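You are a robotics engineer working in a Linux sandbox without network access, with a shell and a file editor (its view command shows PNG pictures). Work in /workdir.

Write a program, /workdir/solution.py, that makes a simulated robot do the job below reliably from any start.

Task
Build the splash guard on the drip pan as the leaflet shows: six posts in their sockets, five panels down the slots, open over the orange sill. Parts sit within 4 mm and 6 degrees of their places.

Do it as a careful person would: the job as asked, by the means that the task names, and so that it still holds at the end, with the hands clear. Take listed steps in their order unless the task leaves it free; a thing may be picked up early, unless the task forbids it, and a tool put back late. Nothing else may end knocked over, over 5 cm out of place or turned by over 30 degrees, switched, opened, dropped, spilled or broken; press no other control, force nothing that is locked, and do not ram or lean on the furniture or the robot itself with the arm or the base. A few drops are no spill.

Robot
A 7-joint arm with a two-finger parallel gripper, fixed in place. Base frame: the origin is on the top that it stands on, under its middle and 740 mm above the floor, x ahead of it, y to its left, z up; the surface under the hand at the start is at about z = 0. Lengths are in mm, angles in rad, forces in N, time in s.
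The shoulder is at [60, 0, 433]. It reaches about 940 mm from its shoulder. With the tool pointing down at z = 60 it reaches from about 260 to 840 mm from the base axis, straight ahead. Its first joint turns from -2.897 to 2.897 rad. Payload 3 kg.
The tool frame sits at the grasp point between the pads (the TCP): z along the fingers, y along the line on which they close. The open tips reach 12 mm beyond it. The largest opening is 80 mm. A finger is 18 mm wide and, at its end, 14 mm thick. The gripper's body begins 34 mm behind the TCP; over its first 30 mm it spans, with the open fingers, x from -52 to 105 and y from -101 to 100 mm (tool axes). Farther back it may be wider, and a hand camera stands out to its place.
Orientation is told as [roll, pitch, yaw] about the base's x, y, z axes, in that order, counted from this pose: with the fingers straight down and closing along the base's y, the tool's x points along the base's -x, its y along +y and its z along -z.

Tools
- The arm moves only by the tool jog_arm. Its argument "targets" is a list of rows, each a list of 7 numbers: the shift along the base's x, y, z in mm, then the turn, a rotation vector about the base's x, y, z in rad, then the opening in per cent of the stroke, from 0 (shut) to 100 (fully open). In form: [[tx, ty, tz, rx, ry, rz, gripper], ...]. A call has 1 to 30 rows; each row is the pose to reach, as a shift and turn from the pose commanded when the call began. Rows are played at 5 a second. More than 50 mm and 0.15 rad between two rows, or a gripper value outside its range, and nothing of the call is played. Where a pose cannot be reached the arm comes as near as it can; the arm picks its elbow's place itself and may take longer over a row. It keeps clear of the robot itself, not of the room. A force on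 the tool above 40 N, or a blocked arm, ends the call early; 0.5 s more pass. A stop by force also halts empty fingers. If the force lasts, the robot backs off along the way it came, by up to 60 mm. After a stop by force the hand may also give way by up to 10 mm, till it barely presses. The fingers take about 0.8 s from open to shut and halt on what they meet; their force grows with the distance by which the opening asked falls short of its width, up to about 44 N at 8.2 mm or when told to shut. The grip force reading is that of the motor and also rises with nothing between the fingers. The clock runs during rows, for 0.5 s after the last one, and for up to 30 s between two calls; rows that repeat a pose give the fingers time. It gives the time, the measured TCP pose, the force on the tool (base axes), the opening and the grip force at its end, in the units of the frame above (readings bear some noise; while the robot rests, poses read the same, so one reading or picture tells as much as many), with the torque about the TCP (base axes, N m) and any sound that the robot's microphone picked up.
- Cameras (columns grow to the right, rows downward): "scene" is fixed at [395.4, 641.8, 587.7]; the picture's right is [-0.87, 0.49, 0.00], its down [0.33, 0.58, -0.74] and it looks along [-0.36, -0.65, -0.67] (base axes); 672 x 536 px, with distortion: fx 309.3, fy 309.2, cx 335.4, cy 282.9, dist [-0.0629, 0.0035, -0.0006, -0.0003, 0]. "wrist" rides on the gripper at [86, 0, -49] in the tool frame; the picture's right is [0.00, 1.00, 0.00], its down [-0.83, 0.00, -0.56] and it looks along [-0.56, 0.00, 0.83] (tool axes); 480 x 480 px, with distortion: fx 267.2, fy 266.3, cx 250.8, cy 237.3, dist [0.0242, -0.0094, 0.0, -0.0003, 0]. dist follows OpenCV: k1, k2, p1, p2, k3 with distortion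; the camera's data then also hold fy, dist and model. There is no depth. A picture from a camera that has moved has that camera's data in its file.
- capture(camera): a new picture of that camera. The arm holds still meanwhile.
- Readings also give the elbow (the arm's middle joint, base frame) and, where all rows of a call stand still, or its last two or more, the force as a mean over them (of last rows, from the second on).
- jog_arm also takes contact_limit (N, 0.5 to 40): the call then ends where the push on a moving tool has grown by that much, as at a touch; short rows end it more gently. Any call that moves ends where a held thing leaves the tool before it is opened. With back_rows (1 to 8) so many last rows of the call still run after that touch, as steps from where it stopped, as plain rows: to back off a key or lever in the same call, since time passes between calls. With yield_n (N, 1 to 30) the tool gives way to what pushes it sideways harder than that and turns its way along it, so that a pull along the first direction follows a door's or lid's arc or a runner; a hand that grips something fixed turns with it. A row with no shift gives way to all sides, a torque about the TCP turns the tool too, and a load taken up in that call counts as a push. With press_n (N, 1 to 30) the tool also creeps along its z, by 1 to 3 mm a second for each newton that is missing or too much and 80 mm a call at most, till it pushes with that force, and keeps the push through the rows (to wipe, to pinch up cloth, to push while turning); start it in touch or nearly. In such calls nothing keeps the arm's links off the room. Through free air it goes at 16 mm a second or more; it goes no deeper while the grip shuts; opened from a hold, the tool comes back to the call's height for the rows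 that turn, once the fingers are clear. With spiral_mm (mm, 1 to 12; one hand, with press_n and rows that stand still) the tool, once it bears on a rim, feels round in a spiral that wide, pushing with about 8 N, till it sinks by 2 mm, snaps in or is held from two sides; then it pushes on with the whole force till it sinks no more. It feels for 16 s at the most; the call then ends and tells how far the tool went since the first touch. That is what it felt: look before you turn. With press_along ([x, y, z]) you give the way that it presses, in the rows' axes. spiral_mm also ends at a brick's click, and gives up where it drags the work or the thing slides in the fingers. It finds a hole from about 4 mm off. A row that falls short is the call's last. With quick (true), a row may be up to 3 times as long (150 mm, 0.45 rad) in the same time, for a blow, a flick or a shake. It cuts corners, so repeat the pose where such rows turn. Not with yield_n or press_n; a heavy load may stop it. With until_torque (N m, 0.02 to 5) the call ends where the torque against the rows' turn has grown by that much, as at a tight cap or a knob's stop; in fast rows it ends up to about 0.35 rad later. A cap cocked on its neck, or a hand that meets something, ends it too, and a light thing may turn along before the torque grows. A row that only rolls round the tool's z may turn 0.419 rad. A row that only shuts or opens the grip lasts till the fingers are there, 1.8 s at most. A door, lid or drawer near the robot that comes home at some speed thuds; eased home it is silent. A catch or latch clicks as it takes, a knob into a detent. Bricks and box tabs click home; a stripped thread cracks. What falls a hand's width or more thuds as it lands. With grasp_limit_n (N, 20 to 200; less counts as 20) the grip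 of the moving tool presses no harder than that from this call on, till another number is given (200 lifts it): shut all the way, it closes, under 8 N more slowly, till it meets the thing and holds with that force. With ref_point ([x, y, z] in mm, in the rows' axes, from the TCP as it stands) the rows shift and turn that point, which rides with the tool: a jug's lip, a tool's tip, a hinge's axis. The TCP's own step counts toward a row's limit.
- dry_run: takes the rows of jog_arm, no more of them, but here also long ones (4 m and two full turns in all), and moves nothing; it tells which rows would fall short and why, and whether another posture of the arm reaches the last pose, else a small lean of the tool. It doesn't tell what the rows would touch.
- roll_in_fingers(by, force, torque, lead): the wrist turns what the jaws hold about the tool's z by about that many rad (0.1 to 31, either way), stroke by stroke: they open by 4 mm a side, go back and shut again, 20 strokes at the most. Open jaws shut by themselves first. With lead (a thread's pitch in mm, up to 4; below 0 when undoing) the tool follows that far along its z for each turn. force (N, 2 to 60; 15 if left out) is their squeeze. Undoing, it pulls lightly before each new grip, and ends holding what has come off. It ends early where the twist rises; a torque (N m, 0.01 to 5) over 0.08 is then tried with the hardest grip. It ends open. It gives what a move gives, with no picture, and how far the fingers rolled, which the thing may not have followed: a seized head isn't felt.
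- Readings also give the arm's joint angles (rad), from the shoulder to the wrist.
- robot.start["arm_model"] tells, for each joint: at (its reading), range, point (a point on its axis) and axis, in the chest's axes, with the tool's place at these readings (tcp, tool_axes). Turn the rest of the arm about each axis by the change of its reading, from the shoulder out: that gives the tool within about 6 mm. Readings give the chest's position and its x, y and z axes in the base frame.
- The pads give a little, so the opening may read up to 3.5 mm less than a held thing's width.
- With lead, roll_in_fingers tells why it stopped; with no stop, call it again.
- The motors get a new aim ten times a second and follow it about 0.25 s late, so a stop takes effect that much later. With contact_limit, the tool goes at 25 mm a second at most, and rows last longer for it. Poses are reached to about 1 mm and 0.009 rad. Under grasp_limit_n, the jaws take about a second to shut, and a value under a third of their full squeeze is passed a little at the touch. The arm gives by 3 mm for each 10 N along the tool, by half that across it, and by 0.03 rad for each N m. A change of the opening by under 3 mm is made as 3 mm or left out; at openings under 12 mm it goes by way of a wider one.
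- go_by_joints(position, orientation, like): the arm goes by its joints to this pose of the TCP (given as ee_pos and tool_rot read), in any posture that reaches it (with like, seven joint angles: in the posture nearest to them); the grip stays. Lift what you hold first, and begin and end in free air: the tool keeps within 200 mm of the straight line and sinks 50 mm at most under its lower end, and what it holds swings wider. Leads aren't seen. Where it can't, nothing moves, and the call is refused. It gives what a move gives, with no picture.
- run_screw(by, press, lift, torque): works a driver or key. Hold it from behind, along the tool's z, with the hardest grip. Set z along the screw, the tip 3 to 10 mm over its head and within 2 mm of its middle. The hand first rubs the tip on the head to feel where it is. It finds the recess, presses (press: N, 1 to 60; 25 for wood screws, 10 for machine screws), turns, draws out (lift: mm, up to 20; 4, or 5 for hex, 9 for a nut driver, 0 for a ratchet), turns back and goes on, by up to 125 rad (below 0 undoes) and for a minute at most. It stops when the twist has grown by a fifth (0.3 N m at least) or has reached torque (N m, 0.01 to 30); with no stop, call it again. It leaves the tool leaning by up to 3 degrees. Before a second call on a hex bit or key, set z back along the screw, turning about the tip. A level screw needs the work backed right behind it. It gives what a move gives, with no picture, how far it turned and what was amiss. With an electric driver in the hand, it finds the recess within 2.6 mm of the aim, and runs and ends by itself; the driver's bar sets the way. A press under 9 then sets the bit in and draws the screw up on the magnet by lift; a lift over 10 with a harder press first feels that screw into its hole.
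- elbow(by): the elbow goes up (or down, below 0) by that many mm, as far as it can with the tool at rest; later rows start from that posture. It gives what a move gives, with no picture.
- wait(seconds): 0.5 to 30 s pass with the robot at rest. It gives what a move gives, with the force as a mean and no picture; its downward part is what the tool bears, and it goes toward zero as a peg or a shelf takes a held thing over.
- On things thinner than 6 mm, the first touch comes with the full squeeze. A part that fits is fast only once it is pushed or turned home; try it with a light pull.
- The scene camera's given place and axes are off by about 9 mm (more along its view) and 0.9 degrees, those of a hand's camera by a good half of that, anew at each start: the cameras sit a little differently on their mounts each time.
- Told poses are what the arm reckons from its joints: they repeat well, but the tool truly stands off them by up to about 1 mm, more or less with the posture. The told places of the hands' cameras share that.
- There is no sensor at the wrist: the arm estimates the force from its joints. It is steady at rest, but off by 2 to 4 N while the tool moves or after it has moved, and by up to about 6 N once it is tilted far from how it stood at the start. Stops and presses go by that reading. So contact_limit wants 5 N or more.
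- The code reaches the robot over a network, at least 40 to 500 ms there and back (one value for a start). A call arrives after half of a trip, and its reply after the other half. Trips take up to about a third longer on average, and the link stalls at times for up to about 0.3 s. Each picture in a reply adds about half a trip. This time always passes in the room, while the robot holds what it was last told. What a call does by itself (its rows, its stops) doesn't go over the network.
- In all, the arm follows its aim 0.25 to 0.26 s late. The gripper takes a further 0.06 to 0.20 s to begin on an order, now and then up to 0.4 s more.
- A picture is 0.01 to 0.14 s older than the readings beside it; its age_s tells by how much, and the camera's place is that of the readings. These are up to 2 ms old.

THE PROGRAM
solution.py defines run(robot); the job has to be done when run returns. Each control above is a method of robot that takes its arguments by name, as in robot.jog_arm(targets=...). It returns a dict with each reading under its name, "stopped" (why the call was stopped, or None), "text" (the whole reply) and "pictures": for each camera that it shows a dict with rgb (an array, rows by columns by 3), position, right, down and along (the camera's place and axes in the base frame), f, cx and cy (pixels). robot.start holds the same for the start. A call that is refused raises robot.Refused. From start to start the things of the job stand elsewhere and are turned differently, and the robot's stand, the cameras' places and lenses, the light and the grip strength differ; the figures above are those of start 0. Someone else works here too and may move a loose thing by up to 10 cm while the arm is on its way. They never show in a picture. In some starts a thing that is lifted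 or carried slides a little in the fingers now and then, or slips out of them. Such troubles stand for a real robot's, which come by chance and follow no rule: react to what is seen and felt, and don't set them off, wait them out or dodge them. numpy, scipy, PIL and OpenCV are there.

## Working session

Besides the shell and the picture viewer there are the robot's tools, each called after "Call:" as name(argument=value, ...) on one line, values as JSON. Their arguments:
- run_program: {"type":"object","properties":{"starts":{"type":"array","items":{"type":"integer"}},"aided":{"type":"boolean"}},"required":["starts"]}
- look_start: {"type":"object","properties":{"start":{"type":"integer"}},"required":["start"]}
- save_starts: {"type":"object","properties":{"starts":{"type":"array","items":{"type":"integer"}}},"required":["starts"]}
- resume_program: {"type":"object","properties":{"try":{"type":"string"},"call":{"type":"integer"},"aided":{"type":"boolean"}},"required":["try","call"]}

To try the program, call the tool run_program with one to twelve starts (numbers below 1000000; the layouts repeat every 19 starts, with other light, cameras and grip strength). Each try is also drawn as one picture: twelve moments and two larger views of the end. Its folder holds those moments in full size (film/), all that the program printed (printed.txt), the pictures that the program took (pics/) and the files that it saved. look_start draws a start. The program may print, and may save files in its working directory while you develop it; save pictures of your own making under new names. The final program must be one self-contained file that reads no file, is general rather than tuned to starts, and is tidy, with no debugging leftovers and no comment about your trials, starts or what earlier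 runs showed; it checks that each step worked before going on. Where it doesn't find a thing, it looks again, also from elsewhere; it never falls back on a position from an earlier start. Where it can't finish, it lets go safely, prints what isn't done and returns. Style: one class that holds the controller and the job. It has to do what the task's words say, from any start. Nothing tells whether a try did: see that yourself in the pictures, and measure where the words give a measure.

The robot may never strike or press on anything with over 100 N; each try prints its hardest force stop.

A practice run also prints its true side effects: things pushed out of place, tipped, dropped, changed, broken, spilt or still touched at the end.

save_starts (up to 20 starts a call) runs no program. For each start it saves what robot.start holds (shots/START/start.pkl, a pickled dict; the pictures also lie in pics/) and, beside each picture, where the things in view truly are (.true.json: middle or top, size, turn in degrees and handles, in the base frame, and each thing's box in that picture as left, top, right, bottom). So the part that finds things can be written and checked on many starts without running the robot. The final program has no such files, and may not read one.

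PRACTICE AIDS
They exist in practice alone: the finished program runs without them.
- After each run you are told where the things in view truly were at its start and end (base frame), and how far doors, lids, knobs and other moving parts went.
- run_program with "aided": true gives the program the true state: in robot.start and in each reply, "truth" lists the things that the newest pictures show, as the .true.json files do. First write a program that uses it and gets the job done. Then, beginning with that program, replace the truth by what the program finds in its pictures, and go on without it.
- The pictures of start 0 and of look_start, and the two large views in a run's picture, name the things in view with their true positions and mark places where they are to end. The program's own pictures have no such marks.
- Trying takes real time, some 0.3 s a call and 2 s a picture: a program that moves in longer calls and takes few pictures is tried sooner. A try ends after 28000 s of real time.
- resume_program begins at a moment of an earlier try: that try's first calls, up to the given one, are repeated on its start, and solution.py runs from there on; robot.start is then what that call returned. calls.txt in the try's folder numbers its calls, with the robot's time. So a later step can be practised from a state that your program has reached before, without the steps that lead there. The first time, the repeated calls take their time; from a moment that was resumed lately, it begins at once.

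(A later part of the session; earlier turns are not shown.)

```bash
cd /workdir && cat src/30_motion.py
```

```text
# ---------------------------------------------------------------- the controller and the job

class Setback(Exception):
    """A step did not work; the job may look again and retry it."""


class OutOfReach(Setback):
    """The arm has no way to where a step needs it."""


class GuardBuilder:
    """Drives the arm and builds the guard."""

    CLEAR_Z = 128.0     # nothing on the board stands higher

    def __init__(self, robot):
        self.robot = robot
        self.setbacks = (Setback, robot.Refused, ValueError, cv2.error)     # the last two: a fit that breaks down
        self.chain = arm_chain(robot.start)
        self.note(robot.start)
        self.aim = self.tool
        self.opening = min(self.width, STROKE)
        self.mount = inverse(self.tool) @ camera_frame(robot.start["pictures"]["wrist"])
        self.mount_error = np.zeros(6)
        self.board = self.board_doubt = None
        self.pan = None
        self.calibrated = False
        self.posts, self.panels = post_kind(), panel_kind()
        self.pinched = pinched_kind(self.panels)
        self.held = None
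        self.lost_at = None
        self.misses = []
        self.random = np.random.default_rng(0)

    # ------------------------------------------------------------ moving

    def note(self, reply):
        self.tool = pose(reply["ee_pos"], Rotation.from_euler("xyz", reply["tool_rot"]).as_matrix() @ DOWNWARD)
        self.joints = np.array(reply["joint angles"], float)
        self.force = np.array(reply["wrist_force"], float)
        self.width = reply["gripper_width"]
        self.stopped = reply["stopped"]

    def rows_to(self, targets, step):
        """Poses that lead from the present aim through the targets in straight lines."""
        poses, start = [], self.aim
        for target in targets:
            distance, angle = gap(start, target)
            count = max(1, math.ceil(max(distance / step, angle / 0.12)))
            poses += [between(start, target, share) for share in np.arange(1, count + 1) / count]
            start = target
        return poses

    def as_rows(self, poses):
        return [np.r_[frame[:3, 3] - self.aim[:3, 3], turn_vector(frame[:3, :3] @ self.aim[:3, :3].T),
                      100 * self.opening / STROKE].tolist() for frame in poses]

    def shelf_room(self, joints):
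        centres, radii = arm_spheres(*forward(self.chain, joints)[1:])
        return (box_distance(apply(inverse(self.board), centres), FIXTURES) - radii).min(1)

    def mind_elbow(self, poses):
        """Swings the elbow aside first if the way through these poses would bring it too near to the shelf."""
        swivels = np.linspace(-0.5, 0.5, 11)
        postures = [self.joints + np.outer(swivels, (1, 0, -1, 0, 0, 0, 0))]
        for frame in [self.tool] + poses[::-2][::-1]:
            postures.append(solve_joints(self.chain, frame[None], postures[-1], 3)[0])
        rooms = np.array([self.shelf_room(joints) for joints in postures[1:]])
        heights = forward(self.chain, postures[1])[1][:, 3, 2]
        now, best = len(swivels) // 2, (np.minimum(rooms.min(0), 22) - 10 * np.abs(swivels)).argmax()
        if rooms[:, now].min() > 8:
            return
        if rooms[:, best].min() < min(rooms[0, now] - 1, 0):
            raise Setback("the elbow would touch the shelf")
        if best != now and abs(np.sign(np.diff(heights)).sum()) == len(swivels) - 1:
            self.note(self.robot.elbow(by=float(heights[best] - heights[now])))
        elif best != now:
            self.swing(self.aim, postures[1][best])

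    def jog(self, *targets, step=35.0, **options):
        """Straight moves; tells whether they ran to their end."""
        poses = self.rows_to(targets, step)
        for first in range(0, len(poses), 30):
            batch = poses[first:first + 30]
            if self.board is not None:
                self.mind_elbow(batch)
            self.note(self.robot.jog_arm(targets=self.as_rows(batch), **options))
            distance, angle = gap(self.tool, batch[-1])
            if self.stopped or distance > (7 if options else 4) or angle > 0.04:
                self.aim = self.tool
                return False
            self.aim = batch[-1]
        return True

    def glide(self, *targets, **options):
        """Straight moves through free air."""
        if not self.jog(*targets, targets[-1], targets[-1], **options):
            raise Setback(self.stopped or "the hand falls short of its aim")

    def bear_down(self, *targets, **options):
        """Moves while pressing on what lies below; the arm's aim ends as much deeper as it gives."""
        self.jog(self.aim, self.aim, *targets, step=4, press_n=9, press_along=[0, 0, -1], **options)
        self.aim = shifted(self.tool, -2.5 * UP)

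    def can_jog(self, *targets):
        return not self.robot.dry_run(targets=self.as_rows(targets)).get("would fall short")

    def set_opening(self, opening):
        self.opening = opening
        self.note(self.robot.jog_arm(targets=self.as_rows([self.aim] * 2)))

    def arm_clearances(self, places, axes):
        """Distances of the arm's spheres from the workplace.

        Till the board is found, the wall may stand in any direction; while it is in doubt, it may also be nearer.
        """
        centres, radii = arm_spheres(places, axes)
        if self.board is None:
            reach = np.linalg.norm((centres - self.chain.points[0])[..., :2], axis=-1)
            local = np.stack([0 * reach, reach - 270, centres[..., 2]], -1)
            return np.minimum(box_distance(local, FIXTURES), centres[..., 2] - self.CLEAR_Z) - radii
        local = apply(inverse(self.board), centres)
        guard = apply(inverse(self.board), self.pan[:3, 3]) + GUARD_BOX
        stores = [kind.store for kind in (self.posts, self.panels) if kind.stock != [] and self.empty_seats(kind)]
        boxes = np.vstack([FIXTURES, BENCH, LEAFLET_STEPS, [guard] + stores])
        return np.hstack([box_distance(local + (0, doubt, 0), boxes) - radii for doubt in {0.0, self.board_doubt}])

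    def own_clearance(self, tools, places, axes):
        """By how much the arm exceeds the distance that the robot keeps from its own body and stand."""
        hand = tools @ np.array([(0, 60, -70, 1), (0, -60, -70, 1), (0, 0, -70, 1), (*CAMERA_AT, 1), (0, 0, 0, 1)]).T
        offsets = hand[:, :3] - self.chain.points[0, :, None]
        column = np.linalg.norm(offsets[:, :2], axis=1) - (141, 141, 141, 120, 120) - 6 * (hand[:, 2] < 160)
        shoulder = np.linalg.norm(offsets, axis=1) - (210, 210, 210, 190, 260)
        wrist = places[:, 4] - places[:, 0]
        left = np.linalg.norm(wrist + np.array([0, -65, 0, 0, 0, 60, 0]) @ axes, axis=1) - 168
        right = np.linalg.norm(wrist + np.array([0, 107, 10, 0, -16, 80, 0]) @ axes, axis=1) - 101
        mast = np.linalg.norm(arm_spheres(places, axes)[0][..., :2] - MAST_AT, axis=2) - 112
        low = np.abs(tools[:, :3] @ np.array([(0, 85, -45, 1), (0, -85, -45, 1), (95, 0, -40, 1)]).T)
        stand = (low - np.array([[150], [192], [118]])).max(1)
        return np.minimum.reduce([column.min(1), shoulder.min(1), left, 2 * right, mast.min(1), 4 * stand.min(1)])

    def rate_paths(self, paths, extra):
        """For each straight path into free air: the costs of a spread of postures, and their joints at its end."""
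        extra = np.broadcast_to(extra, len(paths))
        open_paths = np.isfinite(extra) | (np.arange(len(paths)) == 0)
        costs, joints = self.rate_postures(np.array(paths)[open_paths])
        rows = np.cumsum(open_paths) - 1
        return costs[rows] + extra[:, None], joints[rows]

    def rate_postures(self, paths):
        seeds = np.array([np.vstack([seed_joints(self.chain, path[0]), self.joints]) for path in paths])
        joints, cost = seeds.reshape(-1, 7), 0.0
        for k in range(paths.shape[1]):
            previous = joints
            joints, miss = solve_joints(self.chain, np.repeat(paths[:, k], seeds.shape[1], 0), joints, 5 if k else 22)
            tools, places, axes = forward(self.chain, joints)
            room, own_room = self.arm_clearances(places, axes).min(1), self.own_clearance(tools, places, axes)
            margin = np.minimum(joints - self.chain.low, self.chain.high - joints).min(1)
            here = (np.maximum(60 - room, 0) / 20) ** 2 + (np.maximum(0.3 - margin, 0) / 0.12) ** 2
            here += (np.maximum(1.0 - joints[:, 3], 0) / 0.2) ** 2
            here += (np.maximum(620 - places[:, 3, 2], 0) / 150) ** 2 + np.abs(joints[:, 4]) / 2
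            here += (np.maximum(22 - own_room, 0) / 10) ** 2
            if k:
                here += (np.abs(joints - previous).max(1) / 0.35) ** 2
            bad = (miss > 1.5) | (room < 15) | (margin < 0.03) | (own_room < 0)
            cost = np.maximum(cost, np.where(bad, np.inf, here))
        cost = cost + 0.35 * np.abs(joints - self.joints).max(1) + 0.1 * np.abs(joints - self.joints).sum(1)
        return cost.reshape(seeds.shape[:2]), joints.reshape(seeds.shape)

    def swing_faults(self, starts, ends):
        """For moves by the joints: by how many mm each comes too near to something, and the room at its end.

        Where room is short at either end of a move, it has to grow steadily from there till it suffices.
        """
        shares = np.linspace(0, 1, 15)[:, None, None]
        tools, places, axes = forward(self.chain, (starts + shares * (ends - starts)).reshape(-1, 7))
        hull = np.vstack([[(x, y, z) for x in (-32, 32) for y in (-102, 102) for z in (-34, -110)],
                          [(105, 0, -34), (0, 54, 12), (0, -54, 12)]]
                         + ([apply(self.held.frame, self.held.kind.corners)] if self.held else []))
        points = np.einsum("nij,kj->nki", tools[:, :3, :3], hull) + tools[:, None, :3, 3]
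        rooms = [*self.arm_clearances(places, axes).T - 15, self.own_clearance(tools, places, axes),
                 points[..., 2].min(1) - self.CLEAR_Z]
        if self.board is not None:
            local = apply(inverse(self.board), points)
            beside = np.maximum(np.abs(local[..., 0]) - LEAFLET[-1, 0], local[..., 2] - LEAFLET[-1, 2])
            ahead = 0.88 * (np.interp(local[..., 2], LEAFLET[[0, -1], 2], LEAFLET[[0, -1], 1]) - local[..., 1])
            rooms += [np.maximum(beside, ahead).min(1) - 15, box_distance(local, FIXTURES).min(1) - 25]
        rooms = np.stack(rooms).reshape(len(rooms), len(shares), -1)
        places = tools[:, :3, 3].reshape(len(shares), -1, 3)
        sag = np.minimum(places[0, :, 2], places[-1, :, 2]) - places[..., 2].min(0) - 35
        stray = np.linalg.norm(places - places[0] - shares * (places[-1] - places[0]), axis=2).max(0) - 160
        gained = np.minimum(np.maximum.accumulate(rooms, 1), np.maximum.accumulate(rooms[:, ::-1], 1)[:, ::-1])
        faults = np.maximum.reduce([(np.minimum(gained, 0) - rooms).max((0, 1)) - 2, sag, stray, np.zeros_like(sag)])
        return faults, rooms[:, -1].min(0)

    def halfway_postures(self, start, end, count):
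        """Postures scattered between two others, most with the hand on a raised arc round the column."""
        shares, wildness = self.random.uniform(0.25, 0.75, (count, 1)), np.linspace(0.05, 1, count)[:, None]
        seeds = start + shares * (end - start)
        seeds += wildness * self.random.normal(0, (0.6, 0.4, 0.6, 0.4, 0.6, 0.4, 0.3), (count, 7))
        first, last = forward(self.chain, np.array([start, end]))[0]
        column = self.chain.points[0] * (1, 1, 0)
        polar = [(math.atan2(y, x), math.hypot(x, y), z) for x, y, z in (first[:3, 3] - column, last[:3, 3] - column)]
        scatter = wildness * self.random.uniform((-0.3, -130, -20), (0.3, 130, 160), (count, 3))
        bearing, radius, height = ((1 - shares) * polar[0] + shares * polar[1] + scatter).T
        targets = forward(self.chain, seeds)[0]
        pointing = (1 - shares) * first[:3, 2] + shares * last[:3, 2]
        targets[:, :3, :3] = turn(turn_between(targets[:, :3, 2], pointing)) @ targets[:, :3, :3]
        targets[:, :3, 3] = column + radius[:, None] * heading(bearing) + height[:, None] * UP
        postures = solve_joints(self.chain, targets, seeds, 6)[0]
        postures[::4] = seeds[::4]
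        return np.clip(postures, self.chain.low + (0.15, 0.4, 0.15, 0.5, 0.15, 0.1, 0.1),
                       self.chain.high - (0.15, 0.4, 0.15, 0.1, 0.15, 1.3, 0.1))

    def route(self, start, end, depth=3):
        """Postures that lead clear of everything from one posture to another, or None."""
        if self.swing_faults(start[None], end[None])[0][0] == 0:
            return [end]
        if depth == 0:
            return None
        vias = self.halfway_postures(start, end, 300)
        lean = 1 + forward(self.chain, vias)[0][:, 2, 2]
        first, room = self.swing_faults(np.broadcast_to(start, vias.shape), vias)
        second, _ = self.swing_faults(vias, np.broadcast_to(end, vias.shape))
        length = np.linalg.norm(vias - start, axis=1) + np.linalg.norm(vias - end, axis=1) + 3 * lean
        risk = (first + second) / 10 + 3 * (first + second > 0) + np.maximum(40 - room, 0) / 40
        cost = np.where(room > 8, length + risk, np.inf)
        for k in np.argsort(cost)[:2]:
            outward = np.isfinite(cost[k]) and self.route(start, vias[k], depth - 1)
            onward = outward and self.route(vias[k], end, depth - 1)
            if onward:
                return outward + onward
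        return None

    def tool_at(self, joints):
        return forward(self.chain, joints[None])[0][0]

    def back_off(self):
        """Ends a move that was stopped: goes a little way back towards where it began."""
        reason, origin, self.aim = self.stopped, self.aim, self.tool
        self.jog(between(self.tool, origin, min(1, 60 / (gap(self.tool, origin)[0] + 1))))
        raise Setback(reason)

    def swing(self, target, joints, splits=3):
        """One move by the joints, made in halves if it is long or refused; tells whether it got to that posture."""
        if np.abs(joints - self.joints)[:6].max() < 1.3:
            angles = Rotation.from_matrix(target[:3, :3] @ DOWNWARD).as_euler("xyz")
            try:
                self.note(self.robot.go_by_joints(position=target[:3, 3].tolist(), orientation=angles.tolist(),
                                                  like=joints.tolist()))
            except self.robot.Refused:
                splits -= 1
            else:
                if self.stopped:
                    self.back_off()
                self.aim = target
                return np.abs(joints - self.joints).max() < 0.35
        halfway = (self.joints + joints) / 2
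        return splits > 0 and self.swing(self.tool_at(halfway), halfway, splits) and self.swing(target, joints, splits)

    def travel(self, target, joints):
        """Goes through free air to the target, in the posture given; tells whether it got there."""
        for _ in range(3):
            postures = self.route(self.joints, joints)
            if postures and all(self.swing(self.tool_at(via), via) for via in postures[:-1]):
                return self.swing(target, joints)
        return False

    def path_costs(self, paths, extra):
        """What each path costs in its best posture, with its extra cost."""
        return self.rate_paths(paths, extra)[0].min(1)

    def travel_to_best(self, paths, extra=0.0):
        """Goes to the free end of the cheapest path and tells which one that is."""
        costs, joints = self.rate_paths(paths, extra)
        for _ in range(10):
            k, seed = np.unravel_index(costs.argmin(), costs.shape)
            if not np.isfinite(costs[k, seed]):
                break
            if self.travel(paths[k][-1], joints[k, seed]) and (len(paths[k]) == 1 or self.can_jog(*paths[k][-2::-1])):
                return k
            costs[k] += np.where(np.abs(joints[k] - joints[k, seed]).max(1) < 0.6, np.inf, 2.0)
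        raise OutOfReach("no posture of the arm gets there")

    def seat(self, kind, number):
        return self.pan @ kind.seats[number]

    def empty_seats(self, kind):
        return [number for number in range(len(kind.seats)) if number not in kind.placed]

    def standing_parts(self, kind):
        return (kind.stock or []) + [self.seat(kind, number) for number in kind.placed]

    def obstacles(self, without=None):
        """Points on everything tall that the hand has to keep clear of, but for the part that stands at without."""
        parts = [apply(frame, kind.points) for kind in (self.posts, self.panels) for frame in self.standing_parts(kind)
                 if without is None or np.linalg.norm((frame - without)[:2, 3]) > 10]
        return np.vstack([apply(self.board, LEAFLET), apply(self.pan, SILL)] + parts)

    def ground_under(self, points):
        """The height of the bench, the board or the pan under each point."""
        local = apply(inverse(self.board), points)[..., None, :2]
        over = ((local > GROUND[:, 0, :2]) & (local < GROUND[:, 1, :2])).all(-1)
        apothem = (apply(inverse(self.pan), points) @ heading((np.arange(6) + 0.5) * np.pi / 3).T).max(-1)
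        pan = np.select([apothem < PAN_INSIDE, apothem < PAN_OUTSIDE], [PAN_FLOOR_Z, RIM_Z], 0.0)
        return np.maximum((over * GROUND[:, 1, 2]).max(-1), pan)

    def ground_room(self, frame, points):
        """How far these points of the frame keep above the ground."""
        points = apply(frame, points)
        return (points[:, 2] - self.ground_under(points)).min()

    def crowding(self, tools, without=None, opening=28.0):
        """A cost for how near the hand comes to things in each of these poses."""
        points, boxes = self.obstacles(without), np.vstack([HAND_BOXES, [finger_box(opening)]])
        room = np.array([min(box_distance(apply(inverse(tool), points), boxes).min(),
                             self.ground_room(tool, HAND_POINTS),
                             box_distance(apply(inverse(self.board) @ tool, HAND_POINTS), FIXTURES[-1:]).min() - 25)
                         for tool in tools])
        return np.where(room < 3, np.inf, (np.maximum(18 - room, 0) / 8) ** 2)

    def rise(self, kind, part, tool):
        """How far the hand has to lift the part to be above everything on the board."""
        return self.CLEAR_Z + 8 - np.vstack([apply(tool, HAND_POINTS), apply(part, kind.corners)])[:, 2].min()

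    def lift_path(self, kind, part, grasp):
        """Poses from a grip that draw the part out and lift it into free air, clear of the robot's column."""
        tool = part @ grasp
        free = shifted(tool, 30 * (part[:3, 2] if part[2, 2] > 0.6 else UP))
        offset = (tool[:3, 3] - self.chain.points[0]) * (1, 1, 0)
        away = offset * max(300 / np.linalg.norm(offset) - 1, 0)
        rise = self.rise(kind, part, tool) - (free[2, 3] - tool[2, 3])
        return [tool, free] + [shifted(free, share * (away + UP * rise)) for share in (0.4, 0.7, 1.0)]

    def seat_path(self, kind, seat, held):
        """Poses from the seat up: to just over its mouth, to where the camera sees it, into free air; and a cost.

        Where the hand has no room at the seat itself, the path begins as much higher as the part may drop.
        """
        tool = seat @ inverse(held)
        costs = self.crowding([shifted(tool, UP * drop) for drop in kind.drops], seat) + np.sqrt(kind.drops)
        outward = seat[:3, 1] * np.sign(seat[:3, 1] @ (seat[:3, 3] - self.chain.points[0]))
        aside = kind.step_aside * outward - kind.step_back * tool[:3, 2] * (1, 1, 0)
        return [shifted(tool, UP * kind.drops[costs.argmin()]), shifted(tool, UP * (kind.entry + 7)),
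                shifted(tool, aside + UP * kind.hover),
                shifted(tool, aside + UP * max(118, self.rise(kind, seat, tool)))], costs.min()

    # ------------------------------------------------------------ looking

    def look(self):
        view = make_view(self.robot.capture(camera="wrist")["pictures"]["wrist"], self.mount, self.mount_error)
        self.tool = view.tool
        return view

    def look_at_scene(self):
        return make_view(self.robot.capture(camera="scene")["pictures"]["scene"])

    def look_from(self, eye, yaws, tilt=0.0):
        """A picture with the hand camera at eye(yaw), for whichever of the yaws suits the arm best."""
        tools = [hand_pose((0, 0, 0), yaw, tilt) for yaw in yaws]
        tools = [shifted(tool, eye(yaw) - tool[:3, :3] @ CAMERA_AT) for tool, yaw in zip(tools, yaws)]
        self.travel_to_best([[tool] for tool in tools], 0.0 if self.board is None else self.crowding(tools))
        return self.look()

    def views_of(self, point, height, lead, yaws=ALL_ROUND):
        """Up to three pictures of the point from that much higher and that much short of it, from different sides."""
        for _ in range(3):
            try:
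                view = self.look_from(lambda yaw: point + height * UP - lead * heading(yaw), yaws)
            except OutOfReach:
                return
            yield view
            yaws = yaws[heading(yaws) @ view.tool[:3, 0] > -0.6]
            if not len(yaws):
                return

    def overviews(self):
        """Pairs of pictures in which to look for the kit: as the arm stands, then with the hand looking round."""
        yield [self.look(), self.look_at_scene()]
        centre = self.chain.points[0] * (1, 1, 0) + 320 * UP
        for bearing in (-0.4, 0.4, -1.1):
            yield [self.look_from(lambda yaw: centre + 230 * heading(yaw), [bearing]), self.look_at_scene()]

    def find_board(self):
        """Finds the board by the posts in its holder, first roughly and then from close by."""
        self.board, self.board_doubt = None, 40.0
        for views in self.overviews():
            holder, share = search_holder(views, (450, -50), 550)
            if share > 0.55:
                is_reversed = holder[:3, 3] @ holder[:3, 1] < 0
                self.board = holder @ upright((0, 0, 0), np.pi * is_reversed) @ pose(-HOLDER_AT)
                for _ in range(3):
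                    self.pan = self.board @ pose(PAN_AT)
                    if not self.board_doubt:
                        return
                    self.survey_holder()
                self.board = None
        raise Setback("the kit is not to be seen")

    def calibrate(self):
        """Finds how the hand camera sits on its mount, by rolling the wrist over the pan."""
        middle = self.pan[:3, 3] * (1, 1, 0)
        bearing = math.atan2(*(middle - self.chain.points[0])[1::-1])
        if self.width < STROKE - 1:
            self.set_opening(STROKE)
        self.travel_to_best([[hand_pose(middle + 250 * UP, bearing + turned)] for turned in (-0.8, -0.4, 0.0)])
        views = [self.look()]
        for roll in np.linspace(self.joints[6], max(self.joints[6] - 3.6, self.chain.low[6] + 0.1), 4)[1:]:
            joints = np.r_[self.joints[:6], roll]
            self.travel(self.tool_at(joints), joints)
            views.append(self.look())
        pans = [pan for pan in (search_pan(view, middle, 320, 8, least=3) for view in views) if pan is not None]
        fitted = fit_mount(views, pans[-1] if pans else self.pan)
        if fitted is None:
            raise Setback("the views of the pan do not agree")
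        self.mount_error, pan = fitted
        self.pan = upright(np.r_[pan[:2, 3], RIM_Z], yaw_of(pan))
        self.calibrated = True
```

```bash
cd /workdir && cat src/40_job.py src/42_handling.py src/48_work.py
```

```text
    def sight_corners(self, view, half):
        """Where the view shows the pan's corners, each by its empty socket or by the top of its post."""
        corners = {}
        for number, socket in enumerate(SOCKETS):
            if number in self.posts.placed:
                frame = locate_post(view, self.seat(self.posts, number), half)
            else:
                frame = locate_disc(view, self.pan @ socket, half)
            if frame is not None:
                corners[number] = np.r_[frame[:2, 3], RIM_Z]
        return corners

    def track_pan(self, view, seat):
        """Brings the pan's frame up to date, trusting most the corners next to the seat; tells how far it has moved."""
        corners = self.sight_corners(view, 8)
        places = apply(self.pan, SOCKET_PLACES)
        distances = np.linalg.norm((places - seat[:3, 3])[:, :2], axis=1)
        bearers = set(np.flatnonzero(distances < SOCKET_CIRCLE * 0.6))
        if len(corners) < len(bearers) or not bearers & set(corners):
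            raise Setback("the pan is not where it was")
        seen = np.array([corners.get(number, place) for number, place in enumerate(places)])
        weights = [math.exp(-distance / 50) if number in corners else 1e-4 for number, distance in enumerate(distances)]
        self.pan = align(SOCKET_PLACES, seen, weights)
        return np.linalg.norm(apply(self.pan, SOCKET_PLACES) - places, axis=1).max()

    def find_pan(self):
        """Finds the pan anew, wherever it has been moved, and returns a picture of it."""
        for place in [self.pan[:3, 3]] + [apply(self.board, PAN_AT + (x, -40, 0)) for x in (0, -120, 120)]:
            for view in self.views_of(place, 340, 130):
                pan = search_pan(view, place, 300, 6, least=4)
                if pan is not None and (not self.calibrated or shows_pan(view, pan)):
                    self.pan = pan
                    return view
        raise Setback("the pan is not to be seen")

    def fit_board(self, posts):
        """Corrects the board's frame by the posts in its holder; beyond doubt if they span the whole grid of holes."""
        seen, holes = np.array([post[:3, 3] * (1, 1, 0) for post in posts]), np.c_[HOLDER_GRID, np.zeros(6)]
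        local = apply(inverse(self.board), seen)
        middle = (local.min(0) + local.max(0)) / 2
        distances = np.linalg.norm(local[:, None] - middle - holes, axis=2)
        if len(posts) > 2 and distances.min(1).max() < 20:
            self.board, self.board_doubt = align(HOLDER_AT + holes[distances.argmin(1)], seen), 0.0
        elif self.board_doubt:
            self.board = self.board @ pose(middle - HOLDER_AT)

    def survey(self, kind, views, spot):
        """The parts that stand ready, from as many of the views as it takes to find one for each empty seat."""
        parts, seats = [], [self.seat(kind, number) for number in range(len(kind.seats))]
        for view in views:
            for part in spot(view):
                if min(gap(part, other)[0] for other in parts + seats) > 25:
                    parts.append(part)
            if len(parts) >= len(self.empty_seats(kind)):
                break
        return parts

    def survey_holder(self):
        """The posts that stand in the holder, nearest first."""
        centre = apply(self.board, HOLDER_AT + UP * HOLDER_TOP_Z)
        posts = self.survey(self.posts, self.views_of(centre, 220, 90), lambda view: standing_posts(view, centre))
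        if posts:
            self.fit_board(posts)
        return sorted(posts, key=self.reach_to)

    def survey_rack(self):
        """The panels that stand in the rack, farthest first."""
        rack = self.board @ pose(RACK_AT + UP * RACK_TOP_Z)
        views = (view for lead, angles in ((110, (-90, 90)), (50, (-120, -60, 60, 120)))
                 for view in islice(self.views_of(rack[:3, 3], 230, lead, yaw_of(rack) + np.radians(angles)), 1))
        panels = self.survey(self.panels, views, lambda view: standing_panels(view, rack))
        return sorted(panels, key=self.reach_to, reverse=True)

    def reach_to(self, frame):
        return np.linalg.norm((frame[:3, 3] - self.chain.points[0])[:2])

    # ------------------------------------------------------------ handling a part

    def misses_at(self, frame):
        """How often a grip has failed at about this place."""
        return sum(np.linalg.norm(place - frame[:3, 3]) < 20 for place in self.misses)

    def grip(self, kind, part, tool=None):
        """Shuts the fingers on the part, which they meet as the tool would in that pose."""
        self.set_opening(0)
        self.held = Record(kind=kind, frame=inverse(self.tool if tool is None else tool) @ part)
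        self.held.home = self.tool @ self.held.frame
        self.check_grip()
        self.misses = [place for place in self.misses if np.linalg.norm(place - part[:3, 3]) > 55]

    def check_grip(self):
        if abs(self.width - self.held.kind.thickness) > 2:
            raise Setback(f"the {self.held.kind.name} is not in the fingers")

    def fetch(self, kind, part, seat, look_again=True):
        """Takes a part from the stock, with a grip that also suits the seat."""
        self.misses.append(part[:3, 3])
        paths, costs = zip(*(self.seat_path(kind, seat, inverse(grasp)) for grasp in kind.grasps))
        seating = self.path_costs(paths, costs).reshape(-1, len(kind.turns)).min(1).repeat(len(kind.turns))
        paths = [self.lift_path(kind, part, grasp) for grasp in kind.grasps]
        taking = kind.grasp_costs + self.crowding([path[0] for path in paths], part)
        choice = self.travel_to_best(paths, taking + seating)
        self.opening = kind.opening
        self.glide(paths[choice][2 if kind is self.posts else -1])
        seen = kind.locate(self.look(), part, 8) if look_again else part
        if seen is None and self.misses_at(part) % 5 == 2:
            seen = part
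        if seen is None or (kind is self.panels and gap(seen, part)[1] > 0.05):
            raise Setback(f"the {kind.name} does not stand as it seemed to")
        path = self.lift_path(kind, seen, kind.grasps[choice])
        self.glide(path[1])
        self.glide(path[0], step=5, contact_limit=12)
        self.grip(kind, seen, path[0])
        kind.stock = [other for other in kind.stock if other is not part]
        self.glide(path[1], path[-1])
        self.sight_held(self.look())

    def sight_held(self, view):
        """Finds how the part sits in the fingers now, and tells by what angle it has turned there."""
        self.check_grip()
        before = self.held.frame
        frame, mark = fit_held(view, self.held.kind, before)
        if mark > 0.33:
            self.held.frame = frame
        return gap(before, self.held.frame)[1]

    def lower(self, height, limit=8):
        """Lowers the tool to that height, or till something stops it; tells how far above the height it ends."""
        for _ in range(3):
            before = self.tool[2, 3]
            self.jog(shifted(self.aim, UP * (height - self.aim[2, 3])), step=4, contact_limit=limit)
            if self.tool[2, 3] < height + 5 or self.tool[2, 3] > before - 1.5:
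                break
        return self.tool[2, 3] - height

    def let_go(self):
        """Opens the fingers. A pinched panel fills their stroke, so they are peeled off it, the lower one first."""
        kind, self.held = self.held.kind, None
        if kind is not self.pinched:
            return self.set_opening(kind.opening - 4)
        self.set_opening(STROKE)
        side = 1 if self.aim[2, 1] > 0 else -1
        pivot = pose((0, side * STROKE / 2, FINGER_TIP))
        peeled = [self.aim @ pivot @ pose(rotation=turn([side * angle, 0, 0])) @ inverse(pivot)
                  for angle in (0.08, 0.16, 0.24)]
        clear = shifted(peeled[-1], 5 * side * self.aim[:3, 1])
        self.glide(*peeled, clear, shifted(clear, -25 * self.aim[:3, 2]), step=10)

    def rest_at(self, frames):
        """Lowers the held part to the frame that suits the arm best; returns the shifts that lead up again."""
        kind = self.held.kind
        paths = [self.lift_path(kind, frame, inverse(self.held.frame)) for frame in frames]
        path = paths[self.travel_to_best(paths, self.crowding([path[0] for path in paths]))]
        self.glide(path[1])
        if self.lower(path[0][2, 3] - 2 * OVERSHOOT, 6) > 12 and kind is not self.pinched:
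            self.bear_down(spiral_mm=8)
        if self.tool[2, 3] > path[0][2, 3] + 7:
            raise Setback(f"the {kind.name} does not come to rest")
        self.lost_at = (self.tool @ self.held.frame)[:3, 3]
        return [(frame - path[0])[:3, 3] for frame in (path[1], path[-1])]

    def set_down(self, frames):
        shifts = self.rest_at(frames)
        self.let_go()
        self.glide(*(shifted(self.aim, shift) for shift in shifts))

    def put_back(self):
        """Returns the held part, if there is one, to where it was taken from."""
        if self.held:
            self.set_down([self.held.home @ turned for turned in self.held.kind.turns])
            self.posts.stock = self.panels.stock = None

    def insert(self, kind, number, turned, dither):
        """Sights the seat and lowers the held part into it. Tells how proud it stands, or None if it stays out."""
        for _ in range(3):
            self.glide(self.seat_path(kind, self.seat(kind, number) @ turned, self.held.frame)[0][2])
            view = self.look()
            swivel = self.sight_held(view)
            moved_by = 0.0 if kind is self.pinched else self.track_pan(view, self.seat(kind, number))
            if swivel < 0.04 and moved_by < 6:
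                break
        seat = self.seat(kind, number) @ pose((*dither, 0)) @ turned
        (bottom, mouth, _, _), _ = self.seat_path(kind, seat, self.held.frame)
        self.glide(shifted(mouth, UP * 8), mouth)
        short = self.lower(bottom[2, 3] - OVERSHOOT) - OVERSHOOT
        self.check_grip()
        if short < 9:
            return self.tool[2, 3] - (seat @ inverse(self.held.frame))[2, 3]
        self.glide(shifted(mouth, UP * 8), step=15)
        return None

    def install(self, number):
        """Puts the held part into that seat and makes sure that it sits there."""
        kind = self.held.kind
        plans = [self.seat_path(kind, self.seat(kind, number) @ turned, self.held.frame) for turned in kind.turns]
        turned = kind.turns[self.travel_to_best(*zip(*plans))]
        for dither in kind.dithers:
            proud = self.insert(kind, number, turned, dither)
            if proud is not None:
                break
        else:
            raise Setback(f"the {kind.name} does not enter its seat")
        (_, mouth, hover, top), _ = self.seat_path(kind, self.seat(kind, number) @ turned, self.held.frame)
        kind.placed.add(number)
        self.let_go()
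        if proud > SEATED:
            self.glide(shifted(self.aim, UP * (top[2, 3] - self.aim[2, 3])))
            self.press_home(kind, number)
        else:
            self.glide(shifted(self.aim, UP * max(32, mouth[2, 3] - self.aim[2, 3])), hover)
        if not (self.shows_seated(kind, number, self.look()) or self.is_seated(kind, number)):
            raise Setback(f"the {kind.name} is not seen in its seat")

    def shows_seated(self, kind, number, view):
        seat = self.seat(kind, number)
        part = kind.locate(view, seat, 6)
        return part is not None and np.linalg.norm(apply(part - seat, kind.corners), axis=1).max() < 7

    def is_seated(self, kind, number):
        return any(self.shows_seated(kind, number, view) for view in self.views_of_seat(self.seat(kind, number)))

    def views_of_seat(self, seat):
        return self.views_of(seat[:3, 3], 190, 70, yaw_of(seat) + np.array([2, -2, 1, -1, 3, -3]) * np.pi / 4)

    def press_home(self, kind, number):
        """Pushes a part that stands proud down with the shut fingers, and feels that it is home."""
        seat = self.seat(kind, number)
        self.set_opening(0)
        for offset in kind.press_at:
            tools = [seat @ hand_pose((offset, 0, FINGER_TIP + 9 * tilt), quarter * np.pi / 2, tilt)
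                     for tilt in (0.0, 0.4) for quarter in range(4)]
            paths = [[shifted(tool, UP * height) for height in (0, 40, 85, 110)] for tool in tools]
            path = paths[self.travel_to_best(paths, np.repeat((0, 8), 4) + self.crowding([path[1] for path in paths]))]
            self.glide(path[2])
            proud = self.lower(path[0][2, 3] - OVERSHOOT, 14) - OVERSHOOT
            self.glide(path[-1])
            if proud < SEATED + 1:
                return
        kind.placed.remove(number)
        self.lost_at = seat[:3, 3]
        raise Setback(f"the {kind.name} does not go home")

    # ------------------------------------------------------------ the job

    def inspect(self):
        """Looks which seats are filled: over the whole pan, and from close by wherever that comes as a surprise."""
        view = self.find_pan()
        for kind in (self.posts, self.panels):
            for number in range(len(kind.seats)):
                expected = number in kind.placed
                if self.shows_seated(kind, number, view) != expected and self.is_seated(kind, number) != expected:
                    kind.placed ^= {number}

    def get_clear(self):
        """Raises the hand into free air from wherever it has stopped."""
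        if self.held and abs(self.width - self.held.kind.thickness) > 2:
            self.held, self.lost_at = None, self.tool[:3, 3]
        if not self.held and self.width > 2:
            self.opening = min(max(self.width, 30), STROKE)
        self.jog(shifted(self.aim, UP * max(0, 215 - self.aim[2, 3])))

    def regain_footing(self):
        """After a setback: looks again at what may have changed."""
        self.get_clear()
        self.posts.stock = self.panels.stock = None
        if self.held and abs(self.held.home[2, 2]) < 0.6:
            self.put_back()
        if self.calibrated:
            self.inspect()

    def missing(self):
        return [(kind, number) for kind in (self.posts, self.panels) for number in self.empty_seats(kind)]

    def next_seat(self):
        """Posts come first, and seats near the wall. Those that a fallen panel could be brought to come last."""
        def urgency(number):
            awkwardness = min(self.level_cost(number), 20) if kind is self.panels else 0
            return awkwardness, (inverse(self.board) @ self.seat(kind, number))[1, 3]

        kind = self.posts if self.empty_seats(self.posts) else self.panels
        return kind, max(self.empty_seats(kind), key=urgency)

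    def take(self, kind, seat):
        """Gets a part into the fingers, or sees to one that has fallen if the stock has no more."""
        if not kind.stock:
            kind.stock = self.survey_holder() if kind is self.posts else self.survey_rack()
        part = min(kind.stock, key=self.misses_at, default=None)
        if part is not None and self.misses_at(part) % 5 < 2:
            return self.fetch(kind, part, seat)
        if part is not None:
            self.misses.append(part[:3, 3])
        self.recover(kind, seat)

    def deliver(self, first):
        """Installs the held part in that seat or, if the grip does not allow it, in another; else puts it back."""
        for number in sorted(self.empty_seats(self.held.kind), key=lambda number: number != first):
            try:
                return self.install(number)
            except OutOfReach:
                if not self.held:
                    raise
        self.put_back()
        raise OutOfReach("no seat is within reach of this grip")

    def step(self):
        """Does the next piece of the job; tells whether all of it is done."""
        if not self.calibrated:
            self.find_board()
            self.find_pan()
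            self.calibrate()
        if not self.missing():
            self.inspect()
            return not self.missing()
        kind, number = self.next_seat()
        if self.held and self.held.kind is not kind:
            self.put_back()
        if not self.held:
            self.take(kind, self.seat(kind, number))
        if self.held:
            self.deliver(number)
        return False

    def release(self):
        """Sets the held part down on whatever lies below it."""
        if self.held:
            self.lower(BOARD_Z + FINGER_END, 6)
            self.let_go()

    def give_up(self):
        """Lets go safely and tells what is left to do."""
        for action in (self.get_clear, self.put_back, self.release, self.get_clear):
            try:
                action()
            except self.setbacks as setback:
                print(f"Setback: {setback}.")
        left = [f"{kind.name} {number + 1}" for kind, number in self.missing()]
        print("Not done:", f"not in place: {', '.join(left)}." if left else "the last look over the guard.")

    def build(self):
        """Works step by step, as long as setbacks are followed by progress."""
        patience, fewest, is_upset = PATIENCE, len(self.missing()), False
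        while patience:
            patience -= 1
            try:
                if is_upset:
                    self.regain_footing()
                    is_upset = False
                if self.step():
                    return print("The splash guard is built.")
            except self.setbacks as setback:
                print(f"Setback: {setback}.")
                is_upset = True
            if len(self.missing()) < fewest:
                patience, fewest = PATIENCE, len(self.missing())
        self.give_up()


def run(robot):
    GuardBuilder(robot).build()
```

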